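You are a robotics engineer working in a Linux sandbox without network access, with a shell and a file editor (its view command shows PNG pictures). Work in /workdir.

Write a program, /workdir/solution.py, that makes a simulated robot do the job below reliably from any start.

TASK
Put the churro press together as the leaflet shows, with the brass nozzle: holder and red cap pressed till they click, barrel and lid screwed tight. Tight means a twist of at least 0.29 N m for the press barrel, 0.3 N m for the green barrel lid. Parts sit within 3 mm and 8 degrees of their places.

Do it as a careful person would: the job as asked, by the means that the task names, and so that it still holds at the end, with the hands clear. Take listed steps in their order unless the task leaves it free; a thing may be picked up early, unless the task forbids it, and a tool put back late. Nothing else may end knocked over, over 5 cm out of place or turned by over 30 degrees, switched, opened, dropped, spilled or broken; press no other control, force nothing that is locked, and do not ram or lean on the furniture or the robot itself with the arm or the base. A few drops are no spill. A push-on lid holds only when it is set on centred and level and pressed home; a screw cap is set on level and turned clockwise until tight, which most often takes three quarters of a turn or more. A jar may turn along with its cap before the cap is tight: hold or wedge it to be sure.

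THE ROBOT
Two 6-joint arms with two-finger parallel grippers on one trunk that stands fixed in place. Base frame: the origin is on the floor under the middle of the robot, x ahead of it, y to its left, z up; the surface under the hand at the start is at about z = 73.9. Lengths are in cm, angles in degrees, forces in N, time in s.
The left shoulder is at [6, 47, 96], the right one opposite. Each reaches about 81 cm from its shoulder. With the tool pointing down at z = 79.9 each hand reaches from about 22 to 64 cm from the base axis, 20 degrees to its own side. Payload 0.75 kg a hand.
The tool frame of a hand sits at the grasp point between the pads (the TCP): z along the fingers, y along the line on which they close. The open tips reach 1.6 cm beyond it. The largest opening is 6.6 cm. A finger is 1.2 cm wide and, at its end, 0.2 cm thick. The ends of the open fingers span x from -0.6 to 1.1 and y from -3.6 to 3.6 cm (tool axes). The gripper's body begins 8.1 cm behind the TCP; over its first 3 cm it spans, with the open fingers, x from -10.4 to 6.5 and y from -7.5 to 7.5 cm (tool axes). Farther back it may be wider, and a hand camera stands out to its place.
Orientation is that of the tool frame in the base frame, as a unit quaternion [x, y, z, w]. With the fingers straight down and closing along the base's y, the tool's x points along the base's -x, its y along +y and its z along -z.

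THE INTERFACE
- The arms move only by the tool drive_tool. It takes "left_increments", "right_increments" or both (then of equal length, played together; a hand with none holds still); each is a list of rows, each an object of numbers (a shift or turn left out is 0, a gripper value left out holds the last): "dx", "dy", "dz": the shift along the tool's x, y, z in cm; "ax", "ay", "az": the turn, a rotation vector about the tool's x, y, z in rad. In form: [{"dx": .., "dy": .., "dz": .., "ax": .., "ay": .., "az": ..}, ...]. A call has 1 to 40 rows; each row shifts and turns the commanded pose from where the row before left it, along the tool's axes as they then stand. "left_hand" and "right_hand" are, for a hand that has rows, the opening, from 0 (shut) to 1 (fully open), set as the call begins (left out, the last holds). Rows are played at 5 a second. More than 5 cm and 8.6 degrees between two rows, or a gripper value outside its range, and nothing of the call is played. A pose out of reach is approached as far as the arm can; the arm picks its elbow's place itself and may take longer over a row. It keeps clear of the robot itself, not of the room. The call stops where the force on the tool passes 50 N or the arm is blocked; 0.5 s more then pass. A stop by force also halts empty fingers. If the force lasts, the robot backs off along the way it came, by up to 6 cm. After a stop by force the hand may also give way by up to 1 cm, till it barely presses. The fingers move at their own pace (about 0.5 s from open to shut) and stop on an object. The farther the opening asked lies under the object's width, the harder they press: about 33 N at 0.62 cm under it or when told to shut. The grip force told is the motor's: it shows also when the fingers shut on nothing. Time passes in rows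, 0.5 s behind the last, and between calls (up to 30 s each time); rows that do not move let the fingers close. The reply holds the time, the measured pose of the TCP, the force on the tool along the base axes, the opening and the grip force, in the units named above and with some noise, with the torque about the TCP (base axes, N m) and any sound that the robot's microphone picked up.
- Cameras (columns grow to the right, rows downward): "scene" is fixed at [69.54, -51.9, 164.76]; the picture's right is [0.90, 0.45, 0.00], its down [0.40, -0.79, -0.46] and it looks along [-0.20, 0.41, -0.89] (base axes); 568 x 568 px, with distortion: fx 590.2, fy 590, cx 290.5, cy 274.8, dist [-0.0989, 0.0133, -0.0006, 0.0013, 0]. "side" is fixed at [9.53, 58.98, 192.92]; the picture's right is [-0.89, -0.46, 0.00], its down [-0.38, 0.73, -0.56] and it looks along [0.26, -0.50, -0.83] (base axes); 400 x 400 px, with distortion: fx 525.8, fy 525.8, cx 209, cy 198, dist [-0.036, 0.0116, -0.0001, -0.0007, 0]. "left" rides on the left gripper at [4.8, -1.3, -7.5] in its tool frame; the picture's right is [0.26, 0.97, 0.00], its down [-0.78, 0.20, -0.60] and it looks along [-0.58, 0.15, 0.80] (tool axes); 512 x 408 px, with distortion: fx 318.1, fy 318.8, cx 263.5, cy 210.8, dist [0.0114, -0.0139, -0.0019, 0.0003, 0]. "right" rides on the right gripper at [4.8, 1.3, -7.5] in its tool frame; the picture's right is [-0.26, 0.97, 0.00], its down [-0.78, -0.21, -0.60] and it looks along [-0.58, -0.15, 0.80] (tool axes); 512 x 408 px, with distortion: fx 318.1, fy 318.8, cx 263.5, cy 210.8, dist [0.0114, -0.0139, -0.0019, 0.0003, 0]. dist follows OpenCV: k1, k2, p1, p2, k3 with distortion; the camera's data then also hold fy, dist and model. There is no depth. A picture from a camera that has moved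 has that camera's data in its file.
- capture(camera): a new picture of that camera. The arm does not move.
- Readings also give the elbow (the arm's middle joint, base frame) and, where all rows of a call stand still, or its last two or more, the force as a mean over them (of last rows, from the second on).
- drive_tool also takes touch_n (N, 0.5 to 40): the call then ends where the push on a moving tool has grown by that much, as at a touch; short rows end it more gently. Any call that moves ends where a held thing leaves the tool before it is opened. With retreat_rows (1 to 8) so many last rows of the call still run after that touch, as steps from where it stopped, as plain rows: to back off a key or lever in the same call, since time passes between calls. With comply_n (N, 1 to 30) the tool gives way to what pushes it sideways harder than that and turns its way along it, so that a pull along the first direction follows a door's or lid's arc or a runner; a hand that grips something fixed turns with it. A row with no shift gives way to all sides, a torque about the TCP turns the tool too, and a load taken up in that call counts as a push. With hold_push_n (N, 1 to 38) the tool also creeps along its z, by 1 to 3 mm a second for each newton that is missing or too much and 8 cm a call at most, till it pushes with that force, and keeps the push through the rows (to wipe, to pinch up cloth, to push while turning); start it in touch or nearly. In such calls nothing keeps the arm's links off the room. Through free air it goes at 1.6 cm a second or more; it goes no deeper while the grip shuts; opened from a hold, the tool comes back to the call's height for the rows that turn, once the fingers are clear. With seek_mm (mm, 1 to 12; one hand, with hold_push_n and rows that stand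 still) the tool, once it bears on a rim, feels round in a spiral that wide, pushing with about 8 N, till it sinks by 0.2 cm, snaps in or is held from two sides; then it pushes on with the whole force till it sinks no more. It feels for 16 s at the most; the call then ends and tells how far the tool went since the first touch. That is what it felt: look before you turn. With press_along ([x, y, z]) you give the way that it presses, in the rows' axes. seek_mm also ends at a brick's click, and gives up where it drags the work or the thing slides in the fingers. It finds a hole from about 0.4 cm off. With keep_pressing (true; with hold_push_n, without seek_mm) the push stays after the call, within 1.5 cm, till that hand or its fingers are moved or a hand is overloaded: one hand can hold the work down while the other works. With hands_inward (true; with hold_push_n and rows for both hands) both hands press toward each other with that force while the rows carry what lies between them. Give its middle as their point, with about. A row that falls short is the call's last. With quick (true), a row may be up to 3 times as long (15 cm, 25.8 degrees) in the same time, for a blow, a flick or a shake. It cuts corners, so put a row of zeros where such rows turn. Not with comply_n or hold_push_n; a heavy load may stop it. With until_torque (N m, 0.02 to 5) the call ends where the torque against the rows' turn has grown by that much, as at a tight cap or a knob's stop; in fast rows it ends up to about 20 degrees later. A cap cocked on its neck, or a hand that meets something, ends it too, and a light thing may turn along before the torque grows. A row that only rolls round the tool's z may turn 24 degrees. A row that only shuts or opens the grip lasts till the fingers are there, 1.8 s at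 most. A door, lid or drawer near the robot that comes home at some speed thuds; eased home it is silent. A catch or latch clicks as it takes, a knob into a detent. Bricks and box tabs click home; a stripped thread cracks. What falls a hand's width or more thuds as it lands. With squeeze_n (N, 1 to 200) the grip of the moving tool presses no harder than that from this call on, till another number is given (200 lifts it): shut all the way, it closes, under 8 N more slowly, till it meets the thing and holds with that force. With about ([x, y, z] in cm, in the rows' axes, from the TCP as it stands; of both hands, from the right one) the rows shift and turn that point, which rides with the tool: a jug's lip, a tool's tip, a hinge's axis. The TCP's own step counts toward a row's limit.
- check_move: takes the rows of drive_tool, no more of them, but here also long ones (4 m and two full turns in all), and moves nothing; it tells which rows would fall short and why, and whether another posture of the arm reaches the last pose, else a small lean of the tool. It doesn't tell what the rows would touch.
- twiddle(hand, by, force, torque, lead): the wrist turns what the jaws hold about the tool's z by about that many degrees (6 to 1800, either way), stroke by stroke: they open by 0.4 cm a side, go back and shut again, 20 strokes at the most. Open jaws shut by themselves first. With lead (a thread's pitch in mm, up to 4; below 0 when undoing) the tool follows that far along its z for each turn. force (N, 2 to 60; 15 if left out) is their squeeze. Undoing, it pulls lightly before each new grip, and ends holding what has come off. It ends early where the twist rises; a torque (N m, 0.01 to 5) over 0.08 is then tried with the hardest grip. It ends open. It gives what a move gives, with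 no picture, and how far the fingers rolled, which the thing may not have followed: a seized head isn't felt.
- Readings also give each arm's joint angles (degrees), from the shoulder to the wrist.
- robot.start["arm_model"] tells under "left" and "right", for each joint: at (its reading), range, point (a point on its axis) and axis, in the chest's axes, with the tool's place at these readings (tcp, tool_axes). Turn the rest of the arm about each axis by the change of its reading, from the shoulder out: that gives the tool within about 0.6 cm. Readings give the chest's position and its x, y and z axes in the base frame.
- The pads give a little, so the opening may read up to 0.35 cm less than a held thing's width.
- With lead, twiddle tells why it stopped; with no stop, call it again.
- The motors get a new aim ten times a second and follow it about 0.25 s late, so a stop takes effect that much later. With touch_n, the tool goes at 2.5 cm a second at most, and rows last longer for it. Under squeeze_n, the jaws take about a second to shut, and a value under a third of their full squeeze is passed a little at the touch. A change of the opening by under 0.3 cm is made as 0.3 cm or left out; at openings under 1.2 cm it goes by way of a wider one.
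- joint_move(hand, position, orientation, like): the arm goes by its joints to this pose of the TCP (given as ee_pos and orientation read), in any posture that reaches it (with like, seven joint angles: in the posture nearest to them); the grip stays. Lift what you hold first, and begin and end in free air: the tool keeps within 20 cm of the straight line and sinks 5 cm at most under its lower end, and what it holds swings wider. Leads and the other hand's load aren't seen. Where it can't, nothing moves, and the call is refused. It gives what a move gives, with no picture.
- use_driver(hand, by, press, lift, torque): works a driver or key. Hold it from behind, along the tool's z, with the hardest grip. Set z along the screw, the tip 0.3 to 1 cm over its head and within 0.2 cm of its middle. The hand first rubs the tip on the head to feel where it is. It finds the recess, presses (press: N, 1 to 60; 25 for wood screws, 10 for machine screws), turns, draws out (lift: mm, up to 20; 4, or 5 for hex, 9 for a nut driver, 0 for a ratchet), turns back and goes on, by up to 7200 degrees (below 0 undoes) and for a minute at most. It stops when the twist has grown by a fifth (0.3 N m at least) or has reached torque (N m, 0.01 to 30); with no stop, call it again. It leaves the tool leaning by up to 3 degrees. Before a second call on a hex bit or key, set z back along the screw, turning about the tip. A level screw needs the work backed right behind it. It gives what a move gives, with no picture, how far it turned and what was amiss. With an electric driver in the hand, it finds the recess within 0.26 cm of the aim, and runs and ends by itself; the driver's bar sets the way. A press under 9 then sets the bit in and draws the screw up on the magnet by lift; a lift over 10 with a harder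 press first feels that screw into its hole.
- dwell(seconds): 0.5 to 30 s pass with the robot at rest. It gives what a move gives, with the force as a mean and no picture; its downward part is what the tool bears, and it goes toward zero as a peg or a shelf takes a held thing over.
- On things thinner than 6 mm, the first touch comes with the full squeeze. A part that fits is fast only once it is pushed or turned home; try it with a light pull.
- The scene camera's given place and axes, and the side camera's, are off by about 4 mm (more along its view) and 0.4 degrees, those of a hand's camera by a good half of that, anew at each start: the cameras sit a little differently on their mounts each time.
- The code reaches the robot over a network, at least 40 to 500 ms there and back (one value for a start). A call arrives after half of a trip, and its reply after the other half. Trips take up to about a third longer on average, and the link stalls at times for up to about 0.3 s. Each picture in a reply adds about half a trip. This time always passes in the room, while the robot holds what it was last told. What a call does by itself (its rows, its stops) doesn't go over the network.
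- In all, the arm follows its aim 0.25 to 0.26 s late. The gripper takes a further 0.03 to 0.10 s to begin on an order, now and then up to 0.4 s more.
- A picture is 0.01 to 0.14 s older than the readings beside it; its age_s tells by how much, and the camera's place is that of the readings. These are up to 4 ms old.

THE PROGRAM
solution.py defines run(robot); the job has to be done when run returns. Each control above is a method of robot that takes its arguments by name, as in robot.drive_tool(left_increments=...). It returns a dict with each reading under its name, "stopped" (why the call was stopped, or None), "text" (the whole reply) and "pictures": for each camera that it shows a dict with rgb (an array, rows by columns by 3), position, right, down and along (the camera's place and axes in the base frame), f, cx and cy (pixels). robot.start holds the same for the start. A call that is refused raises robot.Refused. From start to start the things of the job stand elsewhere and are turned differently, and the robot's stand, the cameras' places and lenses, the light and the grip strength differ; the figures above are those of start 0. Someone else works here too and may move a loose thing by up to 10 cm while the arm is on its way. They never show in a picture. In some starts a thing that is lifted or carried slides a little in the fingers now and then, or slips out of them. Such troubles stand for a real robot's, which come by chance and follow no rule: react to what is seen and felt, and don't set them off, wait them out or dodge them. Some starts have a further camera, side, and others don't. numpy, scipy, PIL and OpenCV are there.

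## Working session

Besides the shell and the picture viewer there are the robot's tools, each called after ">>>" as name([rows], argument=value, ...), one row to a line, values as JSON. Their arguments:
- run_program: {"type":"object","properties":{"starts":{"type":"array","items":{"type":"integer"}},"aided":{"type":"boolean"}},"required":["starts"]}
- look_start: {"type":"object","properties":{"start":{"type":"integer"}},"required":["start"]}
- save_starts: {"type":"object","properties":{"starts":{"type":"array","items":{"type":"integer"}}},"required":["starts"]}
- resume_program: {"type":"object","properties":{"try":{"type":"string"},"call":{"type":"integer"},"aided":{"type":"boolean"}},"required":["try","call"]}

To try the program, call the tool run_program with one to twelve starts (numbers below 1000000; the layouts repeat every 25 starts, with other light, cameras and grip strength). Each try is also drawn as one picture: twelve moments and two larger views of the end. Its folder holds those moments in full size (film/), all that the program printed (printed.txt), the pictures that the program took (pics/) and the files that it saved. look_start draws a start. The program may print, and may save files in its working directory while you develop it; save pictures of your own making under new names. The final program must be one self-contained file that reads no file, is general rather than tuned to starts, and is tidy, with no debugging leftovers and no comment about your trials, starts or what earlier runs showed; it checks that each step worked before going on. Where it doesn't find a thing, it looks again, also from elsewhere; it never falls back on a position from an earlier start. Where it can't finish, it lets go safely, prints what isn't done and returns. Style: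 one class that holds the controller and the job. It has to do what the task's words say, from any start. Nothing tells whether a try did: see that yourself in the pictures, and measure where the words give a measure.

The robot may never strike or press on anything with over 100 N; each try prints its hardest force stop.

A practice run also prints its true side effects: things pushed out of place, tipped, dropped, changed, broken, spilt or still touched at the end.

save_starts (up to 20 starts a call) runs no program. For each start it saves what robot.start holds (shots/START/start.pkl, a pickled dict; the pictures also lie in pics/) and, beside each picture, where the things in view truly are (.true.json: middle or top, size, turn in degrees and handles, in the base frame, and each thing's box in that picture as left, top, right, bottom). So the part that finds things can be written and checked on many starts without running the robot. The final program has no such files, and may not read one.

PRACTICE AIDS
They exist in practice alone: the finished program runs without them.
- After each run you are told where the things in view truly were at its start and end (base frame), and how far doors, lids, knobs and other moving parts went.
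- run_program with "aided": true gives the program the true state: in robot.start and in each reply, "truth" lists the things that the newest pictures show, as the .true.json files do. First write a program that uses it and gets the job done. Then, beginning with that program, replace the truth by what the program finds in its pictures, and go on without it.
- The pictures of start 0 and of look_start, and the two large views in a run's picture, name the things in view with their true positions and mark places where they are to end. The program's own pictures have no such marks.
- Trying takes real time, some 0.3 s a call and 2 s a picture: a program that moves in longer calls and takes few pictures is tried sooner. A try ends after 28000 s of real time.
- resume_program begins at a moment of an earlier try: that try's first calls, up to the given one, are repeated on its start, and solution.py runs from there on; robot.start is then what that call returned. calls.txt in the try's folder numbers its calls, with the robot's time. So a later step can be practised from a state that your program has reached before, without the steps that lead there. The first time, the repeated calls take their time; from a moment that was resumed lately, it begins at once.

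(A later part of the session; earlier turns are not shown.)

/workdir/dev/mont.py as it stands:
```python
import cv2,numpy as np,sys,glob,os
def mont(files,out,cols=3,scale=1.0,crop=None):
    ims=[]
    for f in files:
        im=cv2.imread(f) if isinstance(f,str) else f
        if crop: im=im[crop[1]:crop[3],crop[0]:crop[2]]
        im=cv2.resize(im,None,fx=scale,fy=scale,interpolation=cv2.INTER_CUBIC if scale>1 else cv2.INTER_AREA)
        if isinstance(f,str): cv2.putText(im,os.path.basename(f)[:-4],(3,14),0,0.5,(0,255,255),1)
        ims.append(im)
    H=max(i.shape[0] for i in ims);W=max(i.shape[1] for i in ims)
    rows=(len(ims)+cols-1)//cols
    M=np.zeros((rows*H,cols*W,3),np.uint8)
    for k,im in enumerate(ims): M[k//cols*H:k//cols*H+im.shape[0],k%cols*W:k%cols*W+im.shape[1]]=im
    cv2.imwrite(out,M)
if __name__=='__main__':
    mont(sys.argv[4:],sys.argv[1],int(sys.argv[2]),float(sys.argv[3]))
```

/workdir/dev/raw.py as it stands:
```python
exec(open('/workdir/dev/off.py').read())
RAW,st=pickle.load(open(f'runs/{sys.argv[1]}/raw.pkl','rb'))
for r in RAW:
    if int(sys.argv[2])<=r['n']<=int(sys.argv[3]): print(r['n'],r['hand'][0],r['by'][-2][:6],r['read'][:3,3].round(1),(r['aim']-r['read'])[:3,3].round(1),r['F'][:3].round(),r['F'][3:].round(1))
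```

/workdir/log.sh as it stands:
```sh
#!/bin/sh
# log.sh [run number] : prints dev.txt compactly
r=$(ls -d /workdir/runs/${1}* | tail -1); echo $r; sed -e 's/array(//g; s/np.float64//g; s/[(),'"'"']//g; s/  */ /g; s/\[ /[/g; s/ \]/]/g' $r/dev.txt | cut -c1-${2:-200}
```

```bash
cd /workdir && ./log.sh 035_start6 170 | head -40; python3 dev/raw.py 035_start6 50 160
```

```text
/workdir/runs/035_start6
[42 92s] find stand [0.66 0.61] off [0.75 -1.12 0.09] tilt 0 0
[42 92s] find left_tray [0.51 0.68] off [0.95 -1.09 0.15] tilt 1 0
[42 92s] find right_tray [0.73 0.72] off [0.35 -1.17 -0.02] tilt 0 0
[42 92s] find pan [0.75 0.64] off [1.23 -1.08 0.08] tilt 1 0
[42 92s] find barrel [0.57 0.6] [0.16 0.19] off [0.46 -1.23 0.14] tilt 0 0
[42 92s] find lid [0.59 0.54] off [0.35 -1.09 0.12] tilt 0 0
[42 92s] find disc [0.67 0.63] off [0.24 -1.2 0.15] tilt 0 0
[42 92s] find seal [0.44 0.76] off [1.08 -0.94 0.11] tilt 0 0
[42 92s] find cap [0.29 0.63] [0.06 0.25] off [0.17 -0.94 0.06] tilt 0 0
[42 92s] find holder [0.55 0.6] [0.19 0.25] off [0.44 -1.11 0.13] tilt 0 0
[42 92s] find plunger [0.5 0.58] [0.35 0.39] off [0.29 -1.24 0.16] tilt 1 0
[42 92s] find steel_nozzle [0.63 0.54] off [1.06 -1.03 0.1] tilt 0 0
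[42 92s] find nozzle [0.34 0.5] [0.1 0.3] off [1.16 -1.18 0.13] tilt 0 0
[44 126s] sight stand 0.61 0.34 0.66 [-0.05 -0. 0.09] off [0.71 -1.14 0.18] tilt 0 0
[57 145s] width 1.25
[164 258s] sight stand 0.6 0.36 0.6 [-0.19 -1.16 0.08] off [0.74 -0.99 0.17] tilt 0 0
[170 271s] sight stand 0.59 0.55 0.83 [0.06 0.01 -0.1] off [0.77 -0.98 0.07] tilt 0 0
[177 287s] sight stand 0.51 0.49 0.83 [-0.15 0.02 0.05] off [0.64 -0.94 0.12] tilt 0 0
[177 287s] CHECKPOINT pan
[179 290s] place pan 0.75 408
[179 290s] place left_tray 0.9 107
[179 290s] place seal 0.0 0
[179 290s] place steel_nozzle 0.52 18
[179 290s] place nozzle 0.4 32
[181 292s] place stand 0.65 1025
[182 292s] sight pan 0.78 0.54 0.67 [0.03 0.04 0.09] off [1.26 -1.05 0.19] tilt 0 0
[182 292s] sight left_tray 0.89 0.23 0.4 [-0.17 -0.03 0.01] off [0.78 -1.11 0.16] tilt 1 0
[182 292s] TAKE pan left 10.0 3.9 0.86
[193 307s] width 2.13 32.2 [-0. 0.03 -0.09]
[195 308s] load pan 0.6 0.64 [0.12 -0.02 0.05] [-0.38 0.57 -0.06] off [1.26 -1.13 0.17] tilt 1 0
[197 313s] place stand 0.63 1026
[198 313s] load pan 0.58 0.63 [0.3 0.04 0.02] [-0.55 0.71 0.39] off [0.7 -1.17 0.28] tilt 1 0
[226 358s] inspect pan 3 0.55 0.56 [-0.03 -0.1 0.08] [-1.07 0.24] true [-0.9 -0.06 1.55] 0.0 0
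[226 358s] CHECKPOINT holder
[229 367s] place holder 0.69 181
[229 367s] place stand 0.64 80
[229 367s] place right_tray 0.89 72
[229 367s] place barrel 0.65 349
[229 367s] place lid 0.52 277
50 r move [52.9 -4.1 85.9] [0.1 0.5 2.4] [-3. -4. -4.] [ 0.1 -0.1  0.1]
51 r move [53.5 -3.6 85.4] [-0.4  0.2  3.3] [-14. -14.   0.] [-0.1  0.1  0.1]
52 r move [53.7 -3.4 84.4] [-0.1  0.3  2.3] [-3. -4.  1.] [-0.   0.2 -0. ]
53 r move [53.4 -3.8 83.3] [0.4 0.8 2.4] [-13. -10.   0.] [-0.  -0.  -0.1]
54 r move [53.6 -3.4 83.9] [ 0.3 -0.2  0.7] [11.  9. -3.] [ 0.1 -0.   0. ]
55 r move [53.4 -3.7 83.4] [0.3 0.9 3.2] [2. 3. 1.] [ 0.  -0.1  0. ]
56 r move [53.4 -3.7 83.6] [ 0.4 -0.1  1. ] [-3. -2. -4.] [-0.  -0.1  0. ]
57 r draw_s [53.4 -3.6 83.6] [0.5 0.3 2.9] [3. 1. 1.] [0.1 0.3 0.5]
58 r drag [53.4 -4.  83.7] [0.6 0.6 2.7] [28. 21.  0.] [-0.4  0.5 -0.1]
59 r drag [53.  -4.4 83.7] [-0.6  1.7  2.8] [30. 19. -0.] [-0.4  0.5 -0.1]
60 r drag [51.7 -4.7 83.8] [-0.9  2.9  2.7] [27. 17. -6.] [-0.4  0.6 -0.2]
61 r drag [51.4 -4.9 83.6] [-2.2  2.9  2.9] [-18. -26.  -5.] [ 0.1 -0.4 -0.4]
62 r drag [51.2 -4.7 83.7] [-1.9  3.8  2.7] [28. 15. -5.] [-0.7  0.5 -0.1]
63 r drag [51.  -4.7 83.6] [-2.7  2.9  2.6] [-18. -26.  -5.] [ 0.1 -0.5 -0.2]
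64 r drag [50.9 -4.7 83.7] [-2.   4.   2.6] [27. 14. -4.] [-0.7  0.6  0. ]
65 r drag [50.8 -4.8 83.6] [-2.8  3.2  2.5] [-14. -22.  -7.] [ 0.1 -0.5 -0.3]
66 r drag [50.6 -4.7 83.7] [-2.1  3.8  2.5] [27. 16. -4.] [-0.8  0.4 -0.1]
67 r drag [50.4 -4.8 83.6] [-2.8  3.   2.4] [-15. -24.  -4.] [ 0.2 -0.4 -0.1]
68 r drag [50.3 -4.8 83.7] [-2.1  3.9  2.4] [25. 13. -3.] [-0.7  0.6 -0. ]
69 r drag [50.2 -4.8 83.6] [-2.9  3.1  2.3] [-12. -22.  -5.] [ 0.2 -0.3 -0.1]
70 r drag [50.1 -4.8 83.8] [-2.2  3.8  2.2] [28. 14. -5.] [-0.6  0.5  0.1]
71 r drag [49.8 -4.9 83.6] [-2.9  3.   2.2] [-16. -26.  -1.] [ 0.1 -0.4 -0.2]
72 r drag [49.8 -5.  83.6] [-2.2  3.9  2.2] [21.  9. -1.] [-0.5  0.4 -0.3]
73 r drag [49.8 -4.9 83.6] [-3.   3.2  2.1] [-14. -23.  -3.] [ 0.2 -0.5 -0.3]
74 r drag [49.7 -4.9 83.7] [-2.2  3.8  2.1] [25. 13. -3.] [-0.8  0.6 -0.1]
75 r drag [49.6 -4.8 83.6] [-2.9  3.   2.1] [-11. -22.  -2.] [ 0.3 -0.3 -0.1]
76 r drag [49.5 -4.9 83.7] [-2.2  3.8  2.1] [26. 15. -4.] [-0.7  0.5 -0. ]
77 r drag [49.3 -4.9 83.6] [-3.   3.   2.1] [-12. -22.  -3.] [ 0.2 -0.4 -0.2]
78 r drag [49.3 -5.  83.6] [-2.3  3.8  2.1] [25. 13. -3.] [-0.7  0.6 -0.1]
79 r drag [49.2 -4.9 83.6] [-3.1  2.9  2. ] [-16. -26.   0.] [ 0.3 -0.4 -0.1]
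80 r drag [49.2 -5.  83.6] [-2.2  3.9  2.1] [18.  6. -3.] [-0.1 -0.  -0.1]
81 r drag [49.2 -4.8 83.7] [-3.1  3.   2. ] [-16. -28.   2.] [ 0.1 -0.4 -0.2]
82 r drag [49.2 -4.9 83.6] [-2.2  4.   2.1] [23. 10. -2.] [-0.6  0.5 -0.2]
83 r drag [49.2 -4.8 83.6] [-3.1  3.1  2.1] [-17. -26.   1.] [ 0.1 -0.5 -0.2]
84 r drag [49.2 -4.9 83.6] [-2.1  4.1  2.2] [21.  8. -2.] [-0.6  0.4 -0.2]
85 r drag [49.2 -4.8 83.7] [-3.   3.1  2.1] [-18. -28.   0.] [ 0.1 -0.6 -0.2]
86 r drag [49.2 -4.9 83.6] [-2.   4.1  2.3] [20.  6. -1.] [-0.5  0.5  0.1]
87 r drag [49.2 -4.7 83.8] [-3.   3.1  2.1] [-20. -30.   3.] [ 0.1 -0.1 -0.1]
88 r drag [49.2 -4.9 83.6] [-2.   4.1  2.3] [21.  8. -3.] [-0.5  0.6 -0.1]
89 r drag [49.2 -4.8 83.7] [-3.   3.2  2.2] [-18. -27.  -1.] [ 0.1 -0.5 -0.2]
90 r drag [49.2 -4.9 83.6] [-2.   4.1  2.4] [22. 10. -2.] [-0.7  0.7 -0.1]
91 r drag [49.2 -4.8 83.7] [-3.   3.2  2.2] [-17. -27.  -1.] [ 0.1 -0.5 -0.2]
92 r drag [49.2 -4.9 83.6] [-2.   4.2  2.4] [22.  9. -2.] [-0.5  0.7  0.1]
93 r drag [49.2 -4.7 83.7] [-3.   3.1  2.3] [-18. -28.   0.] [ 0.1 -0.4 -0.1]
94 r drag [49.2 -4.9 83.6] [-2.   4.2  2.5] [24.  9. -3.] [-0.8  0.7  0.2]
95 r drag [49.2 -4.7 83.8] [-3.   3.2  2.3] [-18. -28.  -0.] [ 0.  -0.4 -0.1]
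96 r drag [49.2 -4.9 83.6] [-1.9  4.2  2.5] [22.  9. -2.] [-0.7  0.7 -0. ]
97 r drag [49.2 -4.7 83.7] [-2.9  3.1  2.3] [-20. -29.  -0.] [ 0.  -0.3 -0.2]
98 r drag [49.2 -4.9 83.6] [-2.   4.2  2.6] [22.  7. -2.] [-0.7  0.8  0.1]
99 r drag [49.2 -4.7 83.8] [-3.   3.2  2.3] [-19. -30.   0.] [-0.1 -0.4 -0.1]
100 r drag [49.2 -4.9 83.6] [-2.   4.2  2.6] [22. 10. -2.] [-0.8  0.8  0. ]
101 r drag [49.2 -4.7 83.8] [-2.9  3.1  2.4] [-18. -28.  -2.] [-0.  -0.4 -0.1]
102 r drag [49.2 -4.9 83.6] [-2.   4.2  2.6] [24. 10. -3.] [-0.8  1.   0.2]
103 r drag [49.2 -4.7 83.7] [-2.9  3.2  2.4] [-20. -29.  -1.] [ 0.  -0.4 -0.1]
104 r drag [49.2 -4.9 83.6] [-2.   4.2  2.6] [22.  9. -2.] [-0.8  0.8  0.1]
105 r drag [49.1 -4.7 83.7] [-2.9  3.2  2.4] [-21. -30.  -0.] [-0.1 -0.4 -0.1]
106 r drag [49.1 -4.9 83.6] [-1.9  4.2  2.6] [22.  8. -1.] [-0.8  0.9  0. ]
107 r drag [49.1 -4.6 83.7] [-2.9  3.2  2.4] [-20. -30.  -1.] [-0.1 -0.3 -0.1]
108 r drag [49.1 -4.8 83.6] [-1.9  4.2  2.7] [21.  7. -2.] [-0.8  1.   0. ]
109 r drag [49.2 -4.6 83.7] [-2.9  3.2  2.5] [-20. -30.  -0.] [-0.  -0.3 -0.1]
110 r drag [49.1 -4.8 83.6] [-1.9  4.2  2.7] [23.  9. -2.] [-0.8  1.1  0.2]
111 r drag [49.1 -4.6 83.8] [-2.9  3.2  2.5] [-21. -31.   0.] [-0.  -0.2 -0.1]
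112 r drag [49.1 -4.8 83.6] [-1.9  4.2  2.8] [24.  9. -2.] [-0.8  1.   0.1]
113 r drag [49.1 -4.6 83.7] [-2.9  3.2  2.6] [-19. -29.  -2.] [-0.  -0.2  0. ]
114 r drag [49.1 -4.8 83.6] [-1.9  4.2  2.8] [21.  7. -2.] [-0.7  1.   0.2]
115 r drag [49.1 -4.7 83.6] [-2.8  3.4  2.7] [-16. -25.  -4.] [-0.  -0.3 -0.1]
116 r drag [49.  -4.7 83.7] [-2.   4.   2.7] [25. 14. -6.] [-0.9  0.5  0. ]
117 r drag [48.7 -4.7 83.7] [-2.7  3.1  2.6] [-13. -24.  -5.] [ 0.  -0.3 -0.1]
118 r drag [48.6 -4.7 83.7] [-2.   3.8  2.5] [24. 12. -4.] [-0.9  0.7  0.1]
119 r drag [48.4 -4.7 83.7] [-2.9  2.9  2.4] [-16. -27.  -1.] [ 0.1 -0.3 -0.1]
120 r drag [48.4 -4.8 83.6] [-2.1  4.   2.5] [22. 10. -2.] [-0.8  0.9  0.1]
121 r drag [48.4 -4.7 83.6] [-3.   3.1  2.4] [-13. -22.  -4.] [ 0.1 -0.3 -0.1]
122 r drag [48.2 -4.8 83.7] [-2.2  3.8  2.4] [24. 12. -5.] [-0.9  0.6  0.1]
123 r drag [48.  -4.7 83.6] [-3.   2.8  2.3] [-14. -25.  -2.] [ 0.2 -0.3 -0.1]
124 r drag [47.9 -4.8 83.7] [-2.2  3.7  2.3] [24. 12. -3.] [-0.9  0.8  0.1]
125 r drag [47.7 -4.8 83.7] [-3.   2.9  2.2] [-12. -22.  -3.] [ 0.2 -0.3 -0.1]
126 r drag [47.7 -4.8 83.7] [-2.2  3.8  2.3] [24. 11. -4.] [-0.8  0.8  0.1]
127 r drag [47.5 -4.8 83.6] [-3.   2.9  2.2] [-10. -23.  -3.] [ 0.2 -0.4 -0.2]
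128 r drag [47.4 -4.8 83.7] [-2.3  3.6  2.2] [24. 13. -4.] [-0.9  0.6  0. ]
129 r drag [47.2 -4.8 83.6] [-3.1  2.7  2.1] [-11. -22.  -2.] [ 0.3 -0.3 -0.1]
130 r drag [47.2 -4.8 83.6] [-2.4  3.7  2.2] [23. 11. -2.] [-0.8  0.8  0.1]
131 r drag [47.1 -4.8 83.7] [-3.1  2.8  2.1] [-13. -25.   1.] [ 0.2 -0.4 -0.1]
132 r drag [47.  -4.9 83.6] [-2.2  3.9  2.2] [20.  7. -6.] [-0.2  0.5  0.2]
133 r drag [46.9 -4.8 83.7] [-3.1  3.   2.1] [-13. -23.  -1.] [ 0.2 -0.4 -0.2]
134 r drag [46.9 -4.9 83.7] [-2.3  3.7  2.1] [24. 12. -4.] [-0.7  0.6 -0.1]
135 r drag [46.7 -4.8 83.7] [-3.2  2.8  2.1] [-11. -21.  -3.] [ 0.2 -0.4 -0.2]
136 r drag [46.7 -4.9 83.7] [-2.4  3.7  2.1] [23. 12. -4.] [-0.6  0.6 -0.1]
137 r drag [46.6 -4.8 83.7] [-3.2  2.8  2. ] [-10. -21.  -1.] [ 0.3 -0.4 -0.2]
138 r drag [46.6 -4.9 83.6] [-2.4  3.8  2.1] [22.  9. -3.] [-0.5  0.5 -0.1]
139 r drag [46.6 -4.8 83.7] [-3.2  2.9  2. ] [-15. -26.  -1.] [ 0.1 -0.4 -0.2]
140 r drag [46.6 -4.9 83.6] [-2.3  3.9  2.1] [21.  8. -3.] [-0.4  0.5 -0.1]
141 r drag [46.6 -4.8 83.7] [-3.2  3.   2. ] [-16. -27.   2.] [ 0.2 -0.3 -0.2]
142 r drag [46.6 -4.9 83.6] [-2.2  4.   2.1] [20.  5. -0.] [-0.4  0.5 -0.1]
143 r drag [46.6 -4.7 83.7] [-3.1  3.   2. ] [-17. -29.   1.] [ 0.1 -0.4 -0.2]
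144 r drag [46.6 -4.9 83.6] [-2.2  4.   2.2] [18.  6. -1.] [-0.5  0.6 -0.1]
145 r drag [46.6 -4.7 83.7] [-3.1  3.   2.1] [-17. -29.   1.] [ 0.  -0.5 -0.2]
146 r drag [46.6 -4.8 83.6] [-2.1  4.1  2.3] [19.  6. -2.] [-0.6  0.6 -0.1]
147 r drag [46.6 -4.7 83.8] [-3.1  3.   2.1] [-17. -30.   1.] [-0.  -0.4 -0.2]
148 r drag [46.6 -4.9 83.6] [-2.1  4.1  2.4] [19.  6. -2.] [-0.5  0.4  0.1]
149 r drag [46.6 -4.7 83.7] [-3.1  3.1  2.3] [-16. -29.   0.] [ 0.  -0.4 -0. ]
150 r drag [46.6 -4.9 83.6] [-2.1  4.1  2.5] [20.  6. -2.] [-0.7  0.8  0. ]
151 r drag [46.6 -4.7 83.7] [-3.1  3.1  2.3] [-18. -29.   2.] [ 0.  -0.4 -0.1]
152 r drag [46.6 -4.8 83.6] [-2.1  4.1  2.5] [18.  6. -2.] [-0.7  0.7  0.1]
153 r drag [46.6 -4.7 83.7] [-3.   3.1  2.4] [-19. -30.   1.] [-0.  -0.4 -0.1]
154 r drag [46.6 -4.8 83.6] [-2.1  4.1  2.6] [21.  8. -3.] [-0.9  1.   0.1]
155 r drag [46.6 -4.7 83.7] [-3.   3.1  2.5] [-16. -28.  -1.] [-0.  -0.4 -0.1]
156 r drag [46.5 -4.8 83.6] [-2.1  4.1  2.7] [22.  9. -3.] [-0.8  0.8  0.1]
157 r drag [46.5 -4.7 83.7] [-3.   3.1  2.5] [-15. -28.  -1.] [-0.1 -0.4 -0.1]
158 r drag [46.5 -4.8 83.6] [-2.1  4.1  2.7] [21.  6. -4.] [-0.7  0.9  0. ]
159 r drag [46.6 -4.7 83.7] [-3.   3.1  2.5] [-16. -29.  -1.] [ 0.  -0.3 -0. ]
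160 r drag [46.6 -4.8 83.5] [-2.1  4.1  2.7] [5. 4. 0.] [-0.2  0.2 -0.1]
```

```bash
cd /workdir && for r in 033_start2 033_start3 033_start4 033_start7 035_start0 035_start8 035_start13; do ./log.sh $r 220 | grep -E "stroke|standturn|runs" | awk '{print}' | grep -vE "stroke.* 2[0-9] \[" ; done
```

```text
/workdir/runs/033_start2
[291 518s] standturn -0.62 -0.82 -1.0
[460 750s] stroke 0.09 7 [0. 0.05 0.04 0.01 0.63 0.53 0.39] [-0.07 0. -0.] true [0. -0.02 9.] -86.0 0 -91.0
[470 772s] standturn -0.82 -0.65 -1.0
[577 948s] standturn -0.65 -0.86 -1.0
[740 1169s] stroke 0.06 3 [0. 0.61 0.85] [-0.05 0.02 0.04] true [-0. 0.08 19.3] -2.0 0 -91.0
[750 1194s] standturn -0.86 -0.94 -1.0
/workdir/runs/033_start3
[382 720s] standturn -177.52 -178.4 182.0
[549 984s] stroke 0.09 7 [0. 0.06 0.09 0.05 0.66 0.64 0.72] [-0.04 -0.07 -0.01] true [-0. 0.03 9.] 61.0 0 86.0
[559 1008s] standturn -178.4 175.79 176.0
[808 1403s] standturn 175.79 175.68 176.0
[974 1658s] standturn 175.68 175.1 175.0
/workdir/runs/033_start4
[296 515s] standturn 3.77 3.2 4.0
[461 741s] stroke 0.07 10 [0. 0.04 0.01 0.04 0.29 0.21 0.16 0.14 0.56 0.71] [0. -0.03 0.15] true [-0. -0.03 9.] -92.0 0 -86.0
[470 762s] standturn 3.2 3.49 4.0
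[553 891s] standturn 3.49 3.52 4.0
[712 1103s] standturn 3.52 3.47 4.0
/workdir/runs/033_start7
[334 589s] standturn 1.32 1.22 2.0
[502 817s] stroke 0.11 7 [0. 0.05 0.01 0.17 0.38 0.58 0.86] [0.02 0.03 0.1] true [0. 0.03 9.] -89.0 0 -88.0
[512 839s] standturn 1.22 0.95 2.0
[622 1026s] standturn 0.95 1.76 2.0
[781 1231s] stroke 0.08 30 [0.22 0.26 0.25 0.34 0.34 0.42 0.46 0.45 0.45 0.51 0.55 0.73] [-0.04 -0.02 0.11] true [0. 0.03 19.3] 266.0 0 -88.0
[790 1246s] standturn 1.76 1.08 2.0
/workdir/runs/035_start0
[571 946s] stroke 0.1 8 [0. 0.04 -0.01 0.08 0.03 0.27 0.56 0.76] [-0.03 0.04 0.04] true [0. -0.07 8.9] 260.0 0 -94.0
[575 951s] standturn -3.86 -3.73 -4.0
[821 1340s] standturn -3.73 -3.89 -4.0
/workdir/runs/035_start8
[502 842s] stroke 0.09 6 [0. 0.03 0.07 0.04 0.67 0.93] [0.01 0.01 0.03] true [-0. 0.05 9.] -256.0 0 87.0
[506 847s] standturn 176.48 176.6 177.0
[757 1219s] stroke 0.09 30 [0.14 0.23 0.25 0.3 0.3 0.33 0.37 0.42 0.43 0.43 0.57 0.77] [0.01 -0. 0.12] true [-0. 0.05 19.3] -184.0 0 87.0
[761 1224s] standturn 176.6 176.73 177.0
/workdir/runs/035_start13
[550 938s] stroke 0.12 7 [0. 0.11 0.07 0.09 0.53 0.61 0.9] [-0.06 0.03 0.09] true [0. -0.02 9.] 255.0 0 -91.0
[554 942s] standturn -1.06 -1.51 -1.0
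[770 1240s] stroke 0.12 30 [0.02 0.02 0.07 0.11 0.05 0.02 0.02 0.07 0.06 0.02 0.05 0.05] [0.03 -0.06 0.13] true [0. -0.02 19.4] -73.0 0 -91.0
[811 1287s] stroke 0.1 32 [0.09 0.23 0.28 0.33 0.38 0.41 0.39 0.39 0.44 0.48 0.56 0.73] [0.08 -0.02 0.13] true [0. -0.02 19.3] 88.0 0 -91.0
[815 1291s] standturn -1.51 -1.59 -1.0
```

```bash
cd /workdir && ./log.sh 035_start16 170 | grep -v find | head -30; python3 dev/raw.py 035_start16 52 110
```

```text
/workdir/runs/035_start16
[44 134s] sight stand 0.6 0.32 0.62 [-0.04 -0.04 0.06] off [0.18 0.34 -0.06] tilt 0 0
[51 146s] width 1.42
[173 292s] sight stand 0.37 0.2 0.67 [0.08 -2.01 -0.01] off [0.18 0.49 -0.13] tilt 0 0
[179 306s] sight stand 0.18 0.13 0.76 [-0.65 -0.98 0.06] off [-0.59 1.61 -0.06] tilt 0 0
[179 306s] SETBACK the stand isnt where it should be
[179 306s] CHECKPOINT 
[222 437s] sight stand 0.62 0.3 0.67 [-0.01 -0.02 0.04] off [0.17 0.35 -0.08] tilt 0 0
[234 455s] width 1.33
[274 503s] >> drive_tool {} [stops so far: 1 the hardest at 50 N stopped in row 2 right hand: the force on the tool passed its limit at 50 N the readings are from after t
[274 503s] SETBACK the right arm stopped in row 2 right hand: the force on the tool passed its limit at 50 N the readings are from after the stop; the commanded pose is n
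[274 503s] CHECKPOINT 
[322 642s] sight stand 0.6 0.33 0.67 [-0. -0.03 0.03] off [0.18 0.3 -0.08] tilt 0 0
[333 658s] width 1.28
[440 786s] sight stand 0.59 0.33 0.69 [-0.15 -0.97 0.01] off [0.22 0.35 -0.09] tilt 0 0
[446 799s] sight stand 0.58 0.52 0.85 [0.06 0.04 -0.05] off [0.25 0.39 -0.13] tilt 0 0
[453 816s] sight stand 0.58 0.53 0.78 [-0.09 -0.01 0.02] off [0.18 0.4 -0.12] tilt 0 0
[453 816s] CHECKPOINT pan
[455 821s] place pan 0.75 393
[455 821s] place left_tray 0.84 139
[455 821s] place seal 0.0 0
[455 821s] place steel_nozzle 0.0 0
[455 821s] place nozzle 0.63 138
[457 823s] place stand 0.62 999
[458 823s] sight pan 0.75 0.54 0.7 [0.02 -0. 0.11] off [0.2 0.37 -0.08] tilt 0 0
[458 823s] sight left_tray 0.88 0.23 0.4 [0.02 0. -0.01] off [0.05 0.37 -0.18] tilt 0 0
[458 823s] TAKE pan left 20.0 3.9 2.02
[468 838s] width 2.12 33.0 [-0.02 0.07 0.01]
[470 840s] load pan 0.66 0.67 [0.15 0.03 0.02] [-0.06 0.26 -0.54] off [0.05 0.33 -0.15] tilt 0 0
[471 844s] >> drive_tool {} [stops so far: 1 the hardest at 50 N stopped in row 7 left hand: the held thing left the tool; the commanded pose is now the measured one]
52 r drag [57.1 -4.  81.5] [0.8 0.4 1.6] [30. 22. -6.] [0.1 0.2 0. ]
53 r drag [56.8 -4.3 81.5] [-0.6  1.4  2.6] [31. 20. -9.] [ 0.1  0.2 -0.3]
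54 r drag [56.1 -5.  81.6] [-1.2  2.7  2.4] [31. 17. -8.] [ 0.1  0.2 -0.3]
55 r drag [56.  -5.2 81.6] [-3.1  3.3  2.2] [-10. -17.  -2.] [ 0.2 -0.1 -0.6]
56 r drag [55.7 -5.3 81.6] [-2.1  3.9  2.1] [30. 17. -7.] [ 0.2  0.3 -0.5]
57 r drag [55.8 -5.4 81.7] [-3.2  3.1  2. ] [-14. -21.   2.] [ 0.3 -0.  -0.5]
58 r drag [55.7 -5.4 81.7] [-2.1  3.9  1.9] [25. 12. -5.] [ 0.2  0.  -0.6]
59 r drag [55.7 -5.5 81.8] [-3.   3.2  1.9] [ -7. -16.  -1.] [ 0.2 -0.1 -0.5]
60 r drag [55.5 -5.6 81.8] [-2.1  3.9  1.9] [30. 15. -6.] [ 0.1  0.2 -0.3]
61 r drag [55.5 -5.7 81.8] [-3.1  3.1  1.8] [-12. -20.   2.] [ 0.3 -0.  -0.4]
62 r drag [55.4 -5.7 81.8] [-2.2  3.8  1.8] [28. 14. -6.] [ 0.2  0.3 -0.3]
63 r drag [55.4 -5.7 81.8] [-3.2  3.   1.7] [-13. -19.   2.] [ 0.2 -0.1 -0.3]
64 r drag [55.3 -5.8 81.9] [-2.2  3.8  1.7] [29. 14. -6.] [ 0.1  0.3 -0.2]
65 r drag [55.3 -5.8 81.9] [-3.2  3.1  1.7] [-13. -21.   3.] [ 0.1 -0.1 -0.2]
66 r drag [55.3 -5.8 81.9] [-2.1  3.9  1.7] [26. 11. -4.] [ 0.2  0.3 -0.2]
67 r drag [55.4 -5.8 81.9] [-3.1  3.1  1.8] [-14. -21.   3.] [ 0.1 -0.2 -0.3]
68 r drag [55.3 -5.8 81.8] [-2.1  3.9  1.8] [26. 12. -5.] [ 0.2  0.2 -0.2]
69 r drag [55.6 -5.7 81.8] [-3.2  3.1  1.9] [-11. -20.   1.] [ 0.2 -0.  -0.2]
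70 r drag [55.5 -5.7 81.8] [-2.2  3.9  1.9] [31. 17. -7.] [ 0.   0.1 -0.2]
71 r drag [55.5 -5.8 81.8] [-3.1  3.1  1.9] [-12. -18.   2.] [ 0.1 -0.2 -0.2]
72 r drag [55.4 -5.8 81.8] [-2.2  3.7  1.8] [31. 17. -7.] [ 0.   0.1 -0.3]
73 r drag [55.4 -5.8 81.8] [-3.1  3.   1.8] [-11. -19.   2.] [-0.  -0.2 -0.3]
74 r drag [55.3 -5.8 81.8] [-2.1  3.8  1.8] [26. 11. -5.] [ 0.   0.2 -0.2]
75 r drag [55.4 -5.8 81.8] [-3.2  3.1  1.8] [-12. -21.   2.] [ 0.2 -0.1 -0.3]
76 r drag [55.4 -5.8 81.8] [-2.1  3.9  1.8] [28. 14. -6.] [-0.   0.1 -0.3]
77 r drag [55.5 -5.8 81.8] [-3.1  3.1  1.9] [-11. -20.   2.] [-0.  -0.2 -0.2]
78 r drag [55.4 -5.8 81.8] [-2.2  3.8  1.8] [31. 16. -7.] [-0.   0.1 -0.1]
79 r drag [55.4 -5.8 81.8] [-3.1  3.1  1.8] [-11. -20.   1.] [ 0.1 -0.1 -0. ]
80 r drag [55.4 -5.8 81.8] [-2.1  3.8  1.8] [26. 12. -5.] [-0.1  0.2 -0. ]
81 r drag [55.4 -5.8 81.8] [-3.1  3.   1.8] [-13. -20.   2.] [ 0.1 -0.2 -0. ]
82 r drag [55.4 -5.8 81.8] [-2.1  3.9  1.8] [28. 13. -6.] [-0.1  0.1 -0. ]
83 r drag [55.4 -5.8 81.8] [-3.1  3.1  1.8] [-12. -20.   1.] [ 0.  -0.3 -0. ]
84 r drag [55.3 -5.8 81.8] [-2.   3.9  1.8] [26. 10. -5.] [-0.1  0.2 -0. ]
85 r drag [55.4 -5.8 81.8] [-3.1  3.1  1.8] [-15. -22.   3.] [ 0.  -0.2  0.1]
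86 r drag [55.4 -5.8 81.8] [-2.   3.9  1.8] [26. 11. -6.] [-0.1  0.2  0. ]
87 r drag [55.4 -5.8 81.8] [-3.   3.2  1.9] [-15. -23.   4.] [ 0.2 -0.1  0.2]
88 r drag [55.4 -5.8 81.8] [-2.   4.   1.9] [26. 10. -5.] [-0.1  0.1  0.2]
89 r drag [55.4 -5.8 81.8] [-3.   3.2  1.9] [-16. -23.   4.] [ 0.1 -0.2  0.2]
90 r drag [55.4 -5.8 81.8] [-1.9  4.   1.9] [24.  9. -5.] [-0.1  0.2  0.1]
91 r drag [55.4 -5.8 81.8] [-2.9  3.2  2. ] [-18. -26.   3.] [ 0.2 -0.1  0.3]
92 r drag [55.4 -5.8 81.8] [-1.9  4.1  2. ] [21.  8. -3.] [-0.2  0.1  0.2]
93 r drag [55.5 -5.8 81.8] [-3.   3.3  2.1] [-19. -26.   4.] [ 0.2 -0.2  0.2]
94 r drag [55.4 -5.8 81.8] [-1.8  4.1  2.1] [23.  8. -4.] [-0.1  0.2  0.2]
95 r drag [55.4 -5.8 81.8] [-2.9  3.3  2.2] [-18. -25.   3.] [ 0.1 -0.2  0.2]
96 r drag [55.4 -5.8 81.8] [-1.8  4.1  2.2] [24.  8. -3.] [-0.1  0.2  0.2]
97 r drag [55.4 -5.8 81.8] [-2.9  3.3  2.2] [-15. -25.   1.] [ 0.1 -0.2  0.2]
98 r drag [55.4 -5.8 81.8] [-1.8  4.1  2.3] [23.  8. -4.] [-0.1  0.2  0.2]
99 r drag [55.5 -5.8 81.8] [-2.8  3.4  2.3] [-19. -28.   3.] [ 0.1 -0.2  0.2]
100 r drag [55.4 -5.8 81.8] [-1.8  4.2  2.3] [21.  7. -2.] [-0.1  0.2  0.2]
101 r drag [55.5 -5.8 81.8] [-2.8  3.4  2.4] [-21. -28.   3.] [ 0.1 -0.2  0.3]
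102 r drag [55.4 -5.8 81.8] [-1.8  4.1  2.4] [21.  7. -4.] [-0.1  0.2  0.2]
103 r drag [55.5 -5.8 81.7] [-2.8  3.4  2.5] [-20. -28.   2.] [ 0.1 -0.1  0.4]
104 r drag [55.4 -5.8 81.8] [-1.8  4.2  2.5] [22.  8. -5.] [-0.2  0.2  0.4]
105 r drag [55.4 -5.8 81.7] [-2.8  3.4  2.5] [-19. -27.   2.] [ 0.2 -0.1  0.5]
106 r drag [55.4 -5.8 81.7] [-1.7  4.1  2.5] [21.  8. -4.] [-0.1  0.1  0.3]
107 r drag [55.4 -5.8 81.7] [-2.8  3.4  2.6] [-21. -28.   3.] [ 0.1 -0.2  0.3]
108 r drag [55.4 -5.9 81.8] [-1.7  4.2  2.6] [23.  9. -6.] [-0.1  0.1  0.2]
109 r drag [55.4 -5.8 81.7] [-2.7  3.4  2.6] [-21. -29.   3.] [ 0.1 -0.2  0.2]
110 r drag [55.4 -5.8 81.7] [-1.6  4.2  2.6] [21.  6. -3.] [-0.2  0.2  0.2]
```

```bash
cd /workdir && grep -h "blocked" runs/0[23]*/dev.txt | cut -c1-420 | head -8; cat dev/off.py | head -40
```

```text
[59 148s]    >> drive_tool {} ['stops so far: 1', 'stopped in row 2 (right hand): the arm was blocked (hand on something outside); the commanded pose is now the measured one']
[63 155s]    >> drive_tool {} ['stops so far: 1', 'stopped in row 2 (right hand): the arm was blocked; the commanded pose is now the measured one']
[60 144s]    >> drive_tool {} ['stops so far: 1', 'stopped in row 2 (right hand): the arm was blocked; the commanded pose is now the measured one']
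import sys,pickle,glob,numpy as np,cv2
sys.path[:0]=['/workdir/dev','/workdir']
exec(''.join(open(f).read() for f in sorted(glob.glob('/workdir/src/[0-8]*.py'))),globals())
from mont import mont
np.set_printoptions(precision=2,suppress=True,linewidth=200)
def offline(start=0):
    if not hasattr(ChurroPress,'start_job'): ChurroPress.start_job=lambda s:None
    return ChurroPress(SimpleNamespace(start=pickle.load(open(f'/workdir/shots/{start}/start.pkl','rb'))))
def lastrun(s,k=-1): return sorted(glob.glob(f'/workdir/runs/*_start{s}'))[k]
def loadviews(run):
    V,info=pickle.load(open(run+'/views.pkl','rb')); d=offline(); d.table=info['table']; d.error=info['error']; d.cloud=info['cloud']
    for v in V: v.camera,v.tool=d.true_poses(v)
    return d,V
def ortho(v,O,ex,ey,xr,yr,ppc=30,grid=1,gain=1.4):
    xs=np.arange(xr[0],xr[1],1/ppc);ys=np.arange(yr[1],yr[0],-1/ppc)
    uv=ChurroPress.project(v,np.array(O)+xs[None,:,None]*np.array(ex)+ys[:,None,None]*np.array(ey)).astype(np.float32)
    im=cv2.remap(v.rgb[...,::-1],uv[...,0],uv[...,1],cv2.INTER_CUBIC); im=np.clip(255*(im/255.)**(1/gain),0,255).astype(np.uint8).copy()
    if grid:
        for x in np.arange(np.ceil(xr[0]),xr[1],grid):
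            for y in np.arange(np.ceil(yr[0]),yr[1],grid):
                c=(int(round((x-xr[0])*ppc)),int(round((yr[1]-y)*ppc))); cv2.circle(im,c,2 if x==0 or y==0 else 1,(0,0,255) if x%5==0 or y%5==0 else(255,255,255),-1)
    return im
def loadviews(run,develop=True):
    V,info=pickle.load(open(run+'/views.pkl','rb')); d=offline(); d.table=info['table']; d.error=info['error']; d.cloud=info['cloud']
    for v in V:
        v.camera,v.tool=d.true_poses(v)
        if hasattr(v,'distortion'):
            m=cv2.initUndistortRectifyMap(v.lens,v.distortion,None,v.lens,v.rgb.shape[1::-1],cv2.CV_32F); v.rgb=cv2.remap(v.rgb,*m,cv2.INTER_CUBIC,borderMode=cv2.BORDER_REPLICATE); del v.distortion
        if develop: d.develop(v)
    return d,V
NAMES=dict(stand='green press stand',pan='drip pan',holder='nozzle holder',nozzle='brass star nozzle',seal='red seal ring',barrel='press barrel',plunger='plunger',lid='green barrel lid',disc='wooden palm disc',cap='red end cap',steel_nozzle='plain steel nozzle',left_tray='nozzle tray',right_tray='plunger tray')
def truepose(truth,n):
    t=truth[NAMES[n]]; R=rotation(Z*(t['yaw']+90)*DEG); c=np.array(t['centre'])
    return frame(c-Z*t['size'][2]/2+R@{'stand':-X,'pan':1.8*X}.get(n,0*X),R)
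def overlay(d,v,n,pose,scene=(),size=300,margin=1.2,gain=1.8):
    part=d.parts[n]; e=d.evidence(n,pose,v,scene,4)
    px=d.project(v,carry(pose,part.edges[:,:3])) if e is None else e.pixels
    c=(px.min(0)+px.max(0))/2; k=size/(np.ptp(px,axis=0).max()*margin+6)
    M=np.array([[k,0,size/2-k*c[0]],[0,k,size/2-k*c[1]]]); im=cv2.warpAffine(v.rgb[...,::-1],M,(size,size),flags=cv2.INTER_CUBIC)
    im=np.clip(255*(im/255.)**(1/gain),0,255).astype(np.uint8).copy()
```

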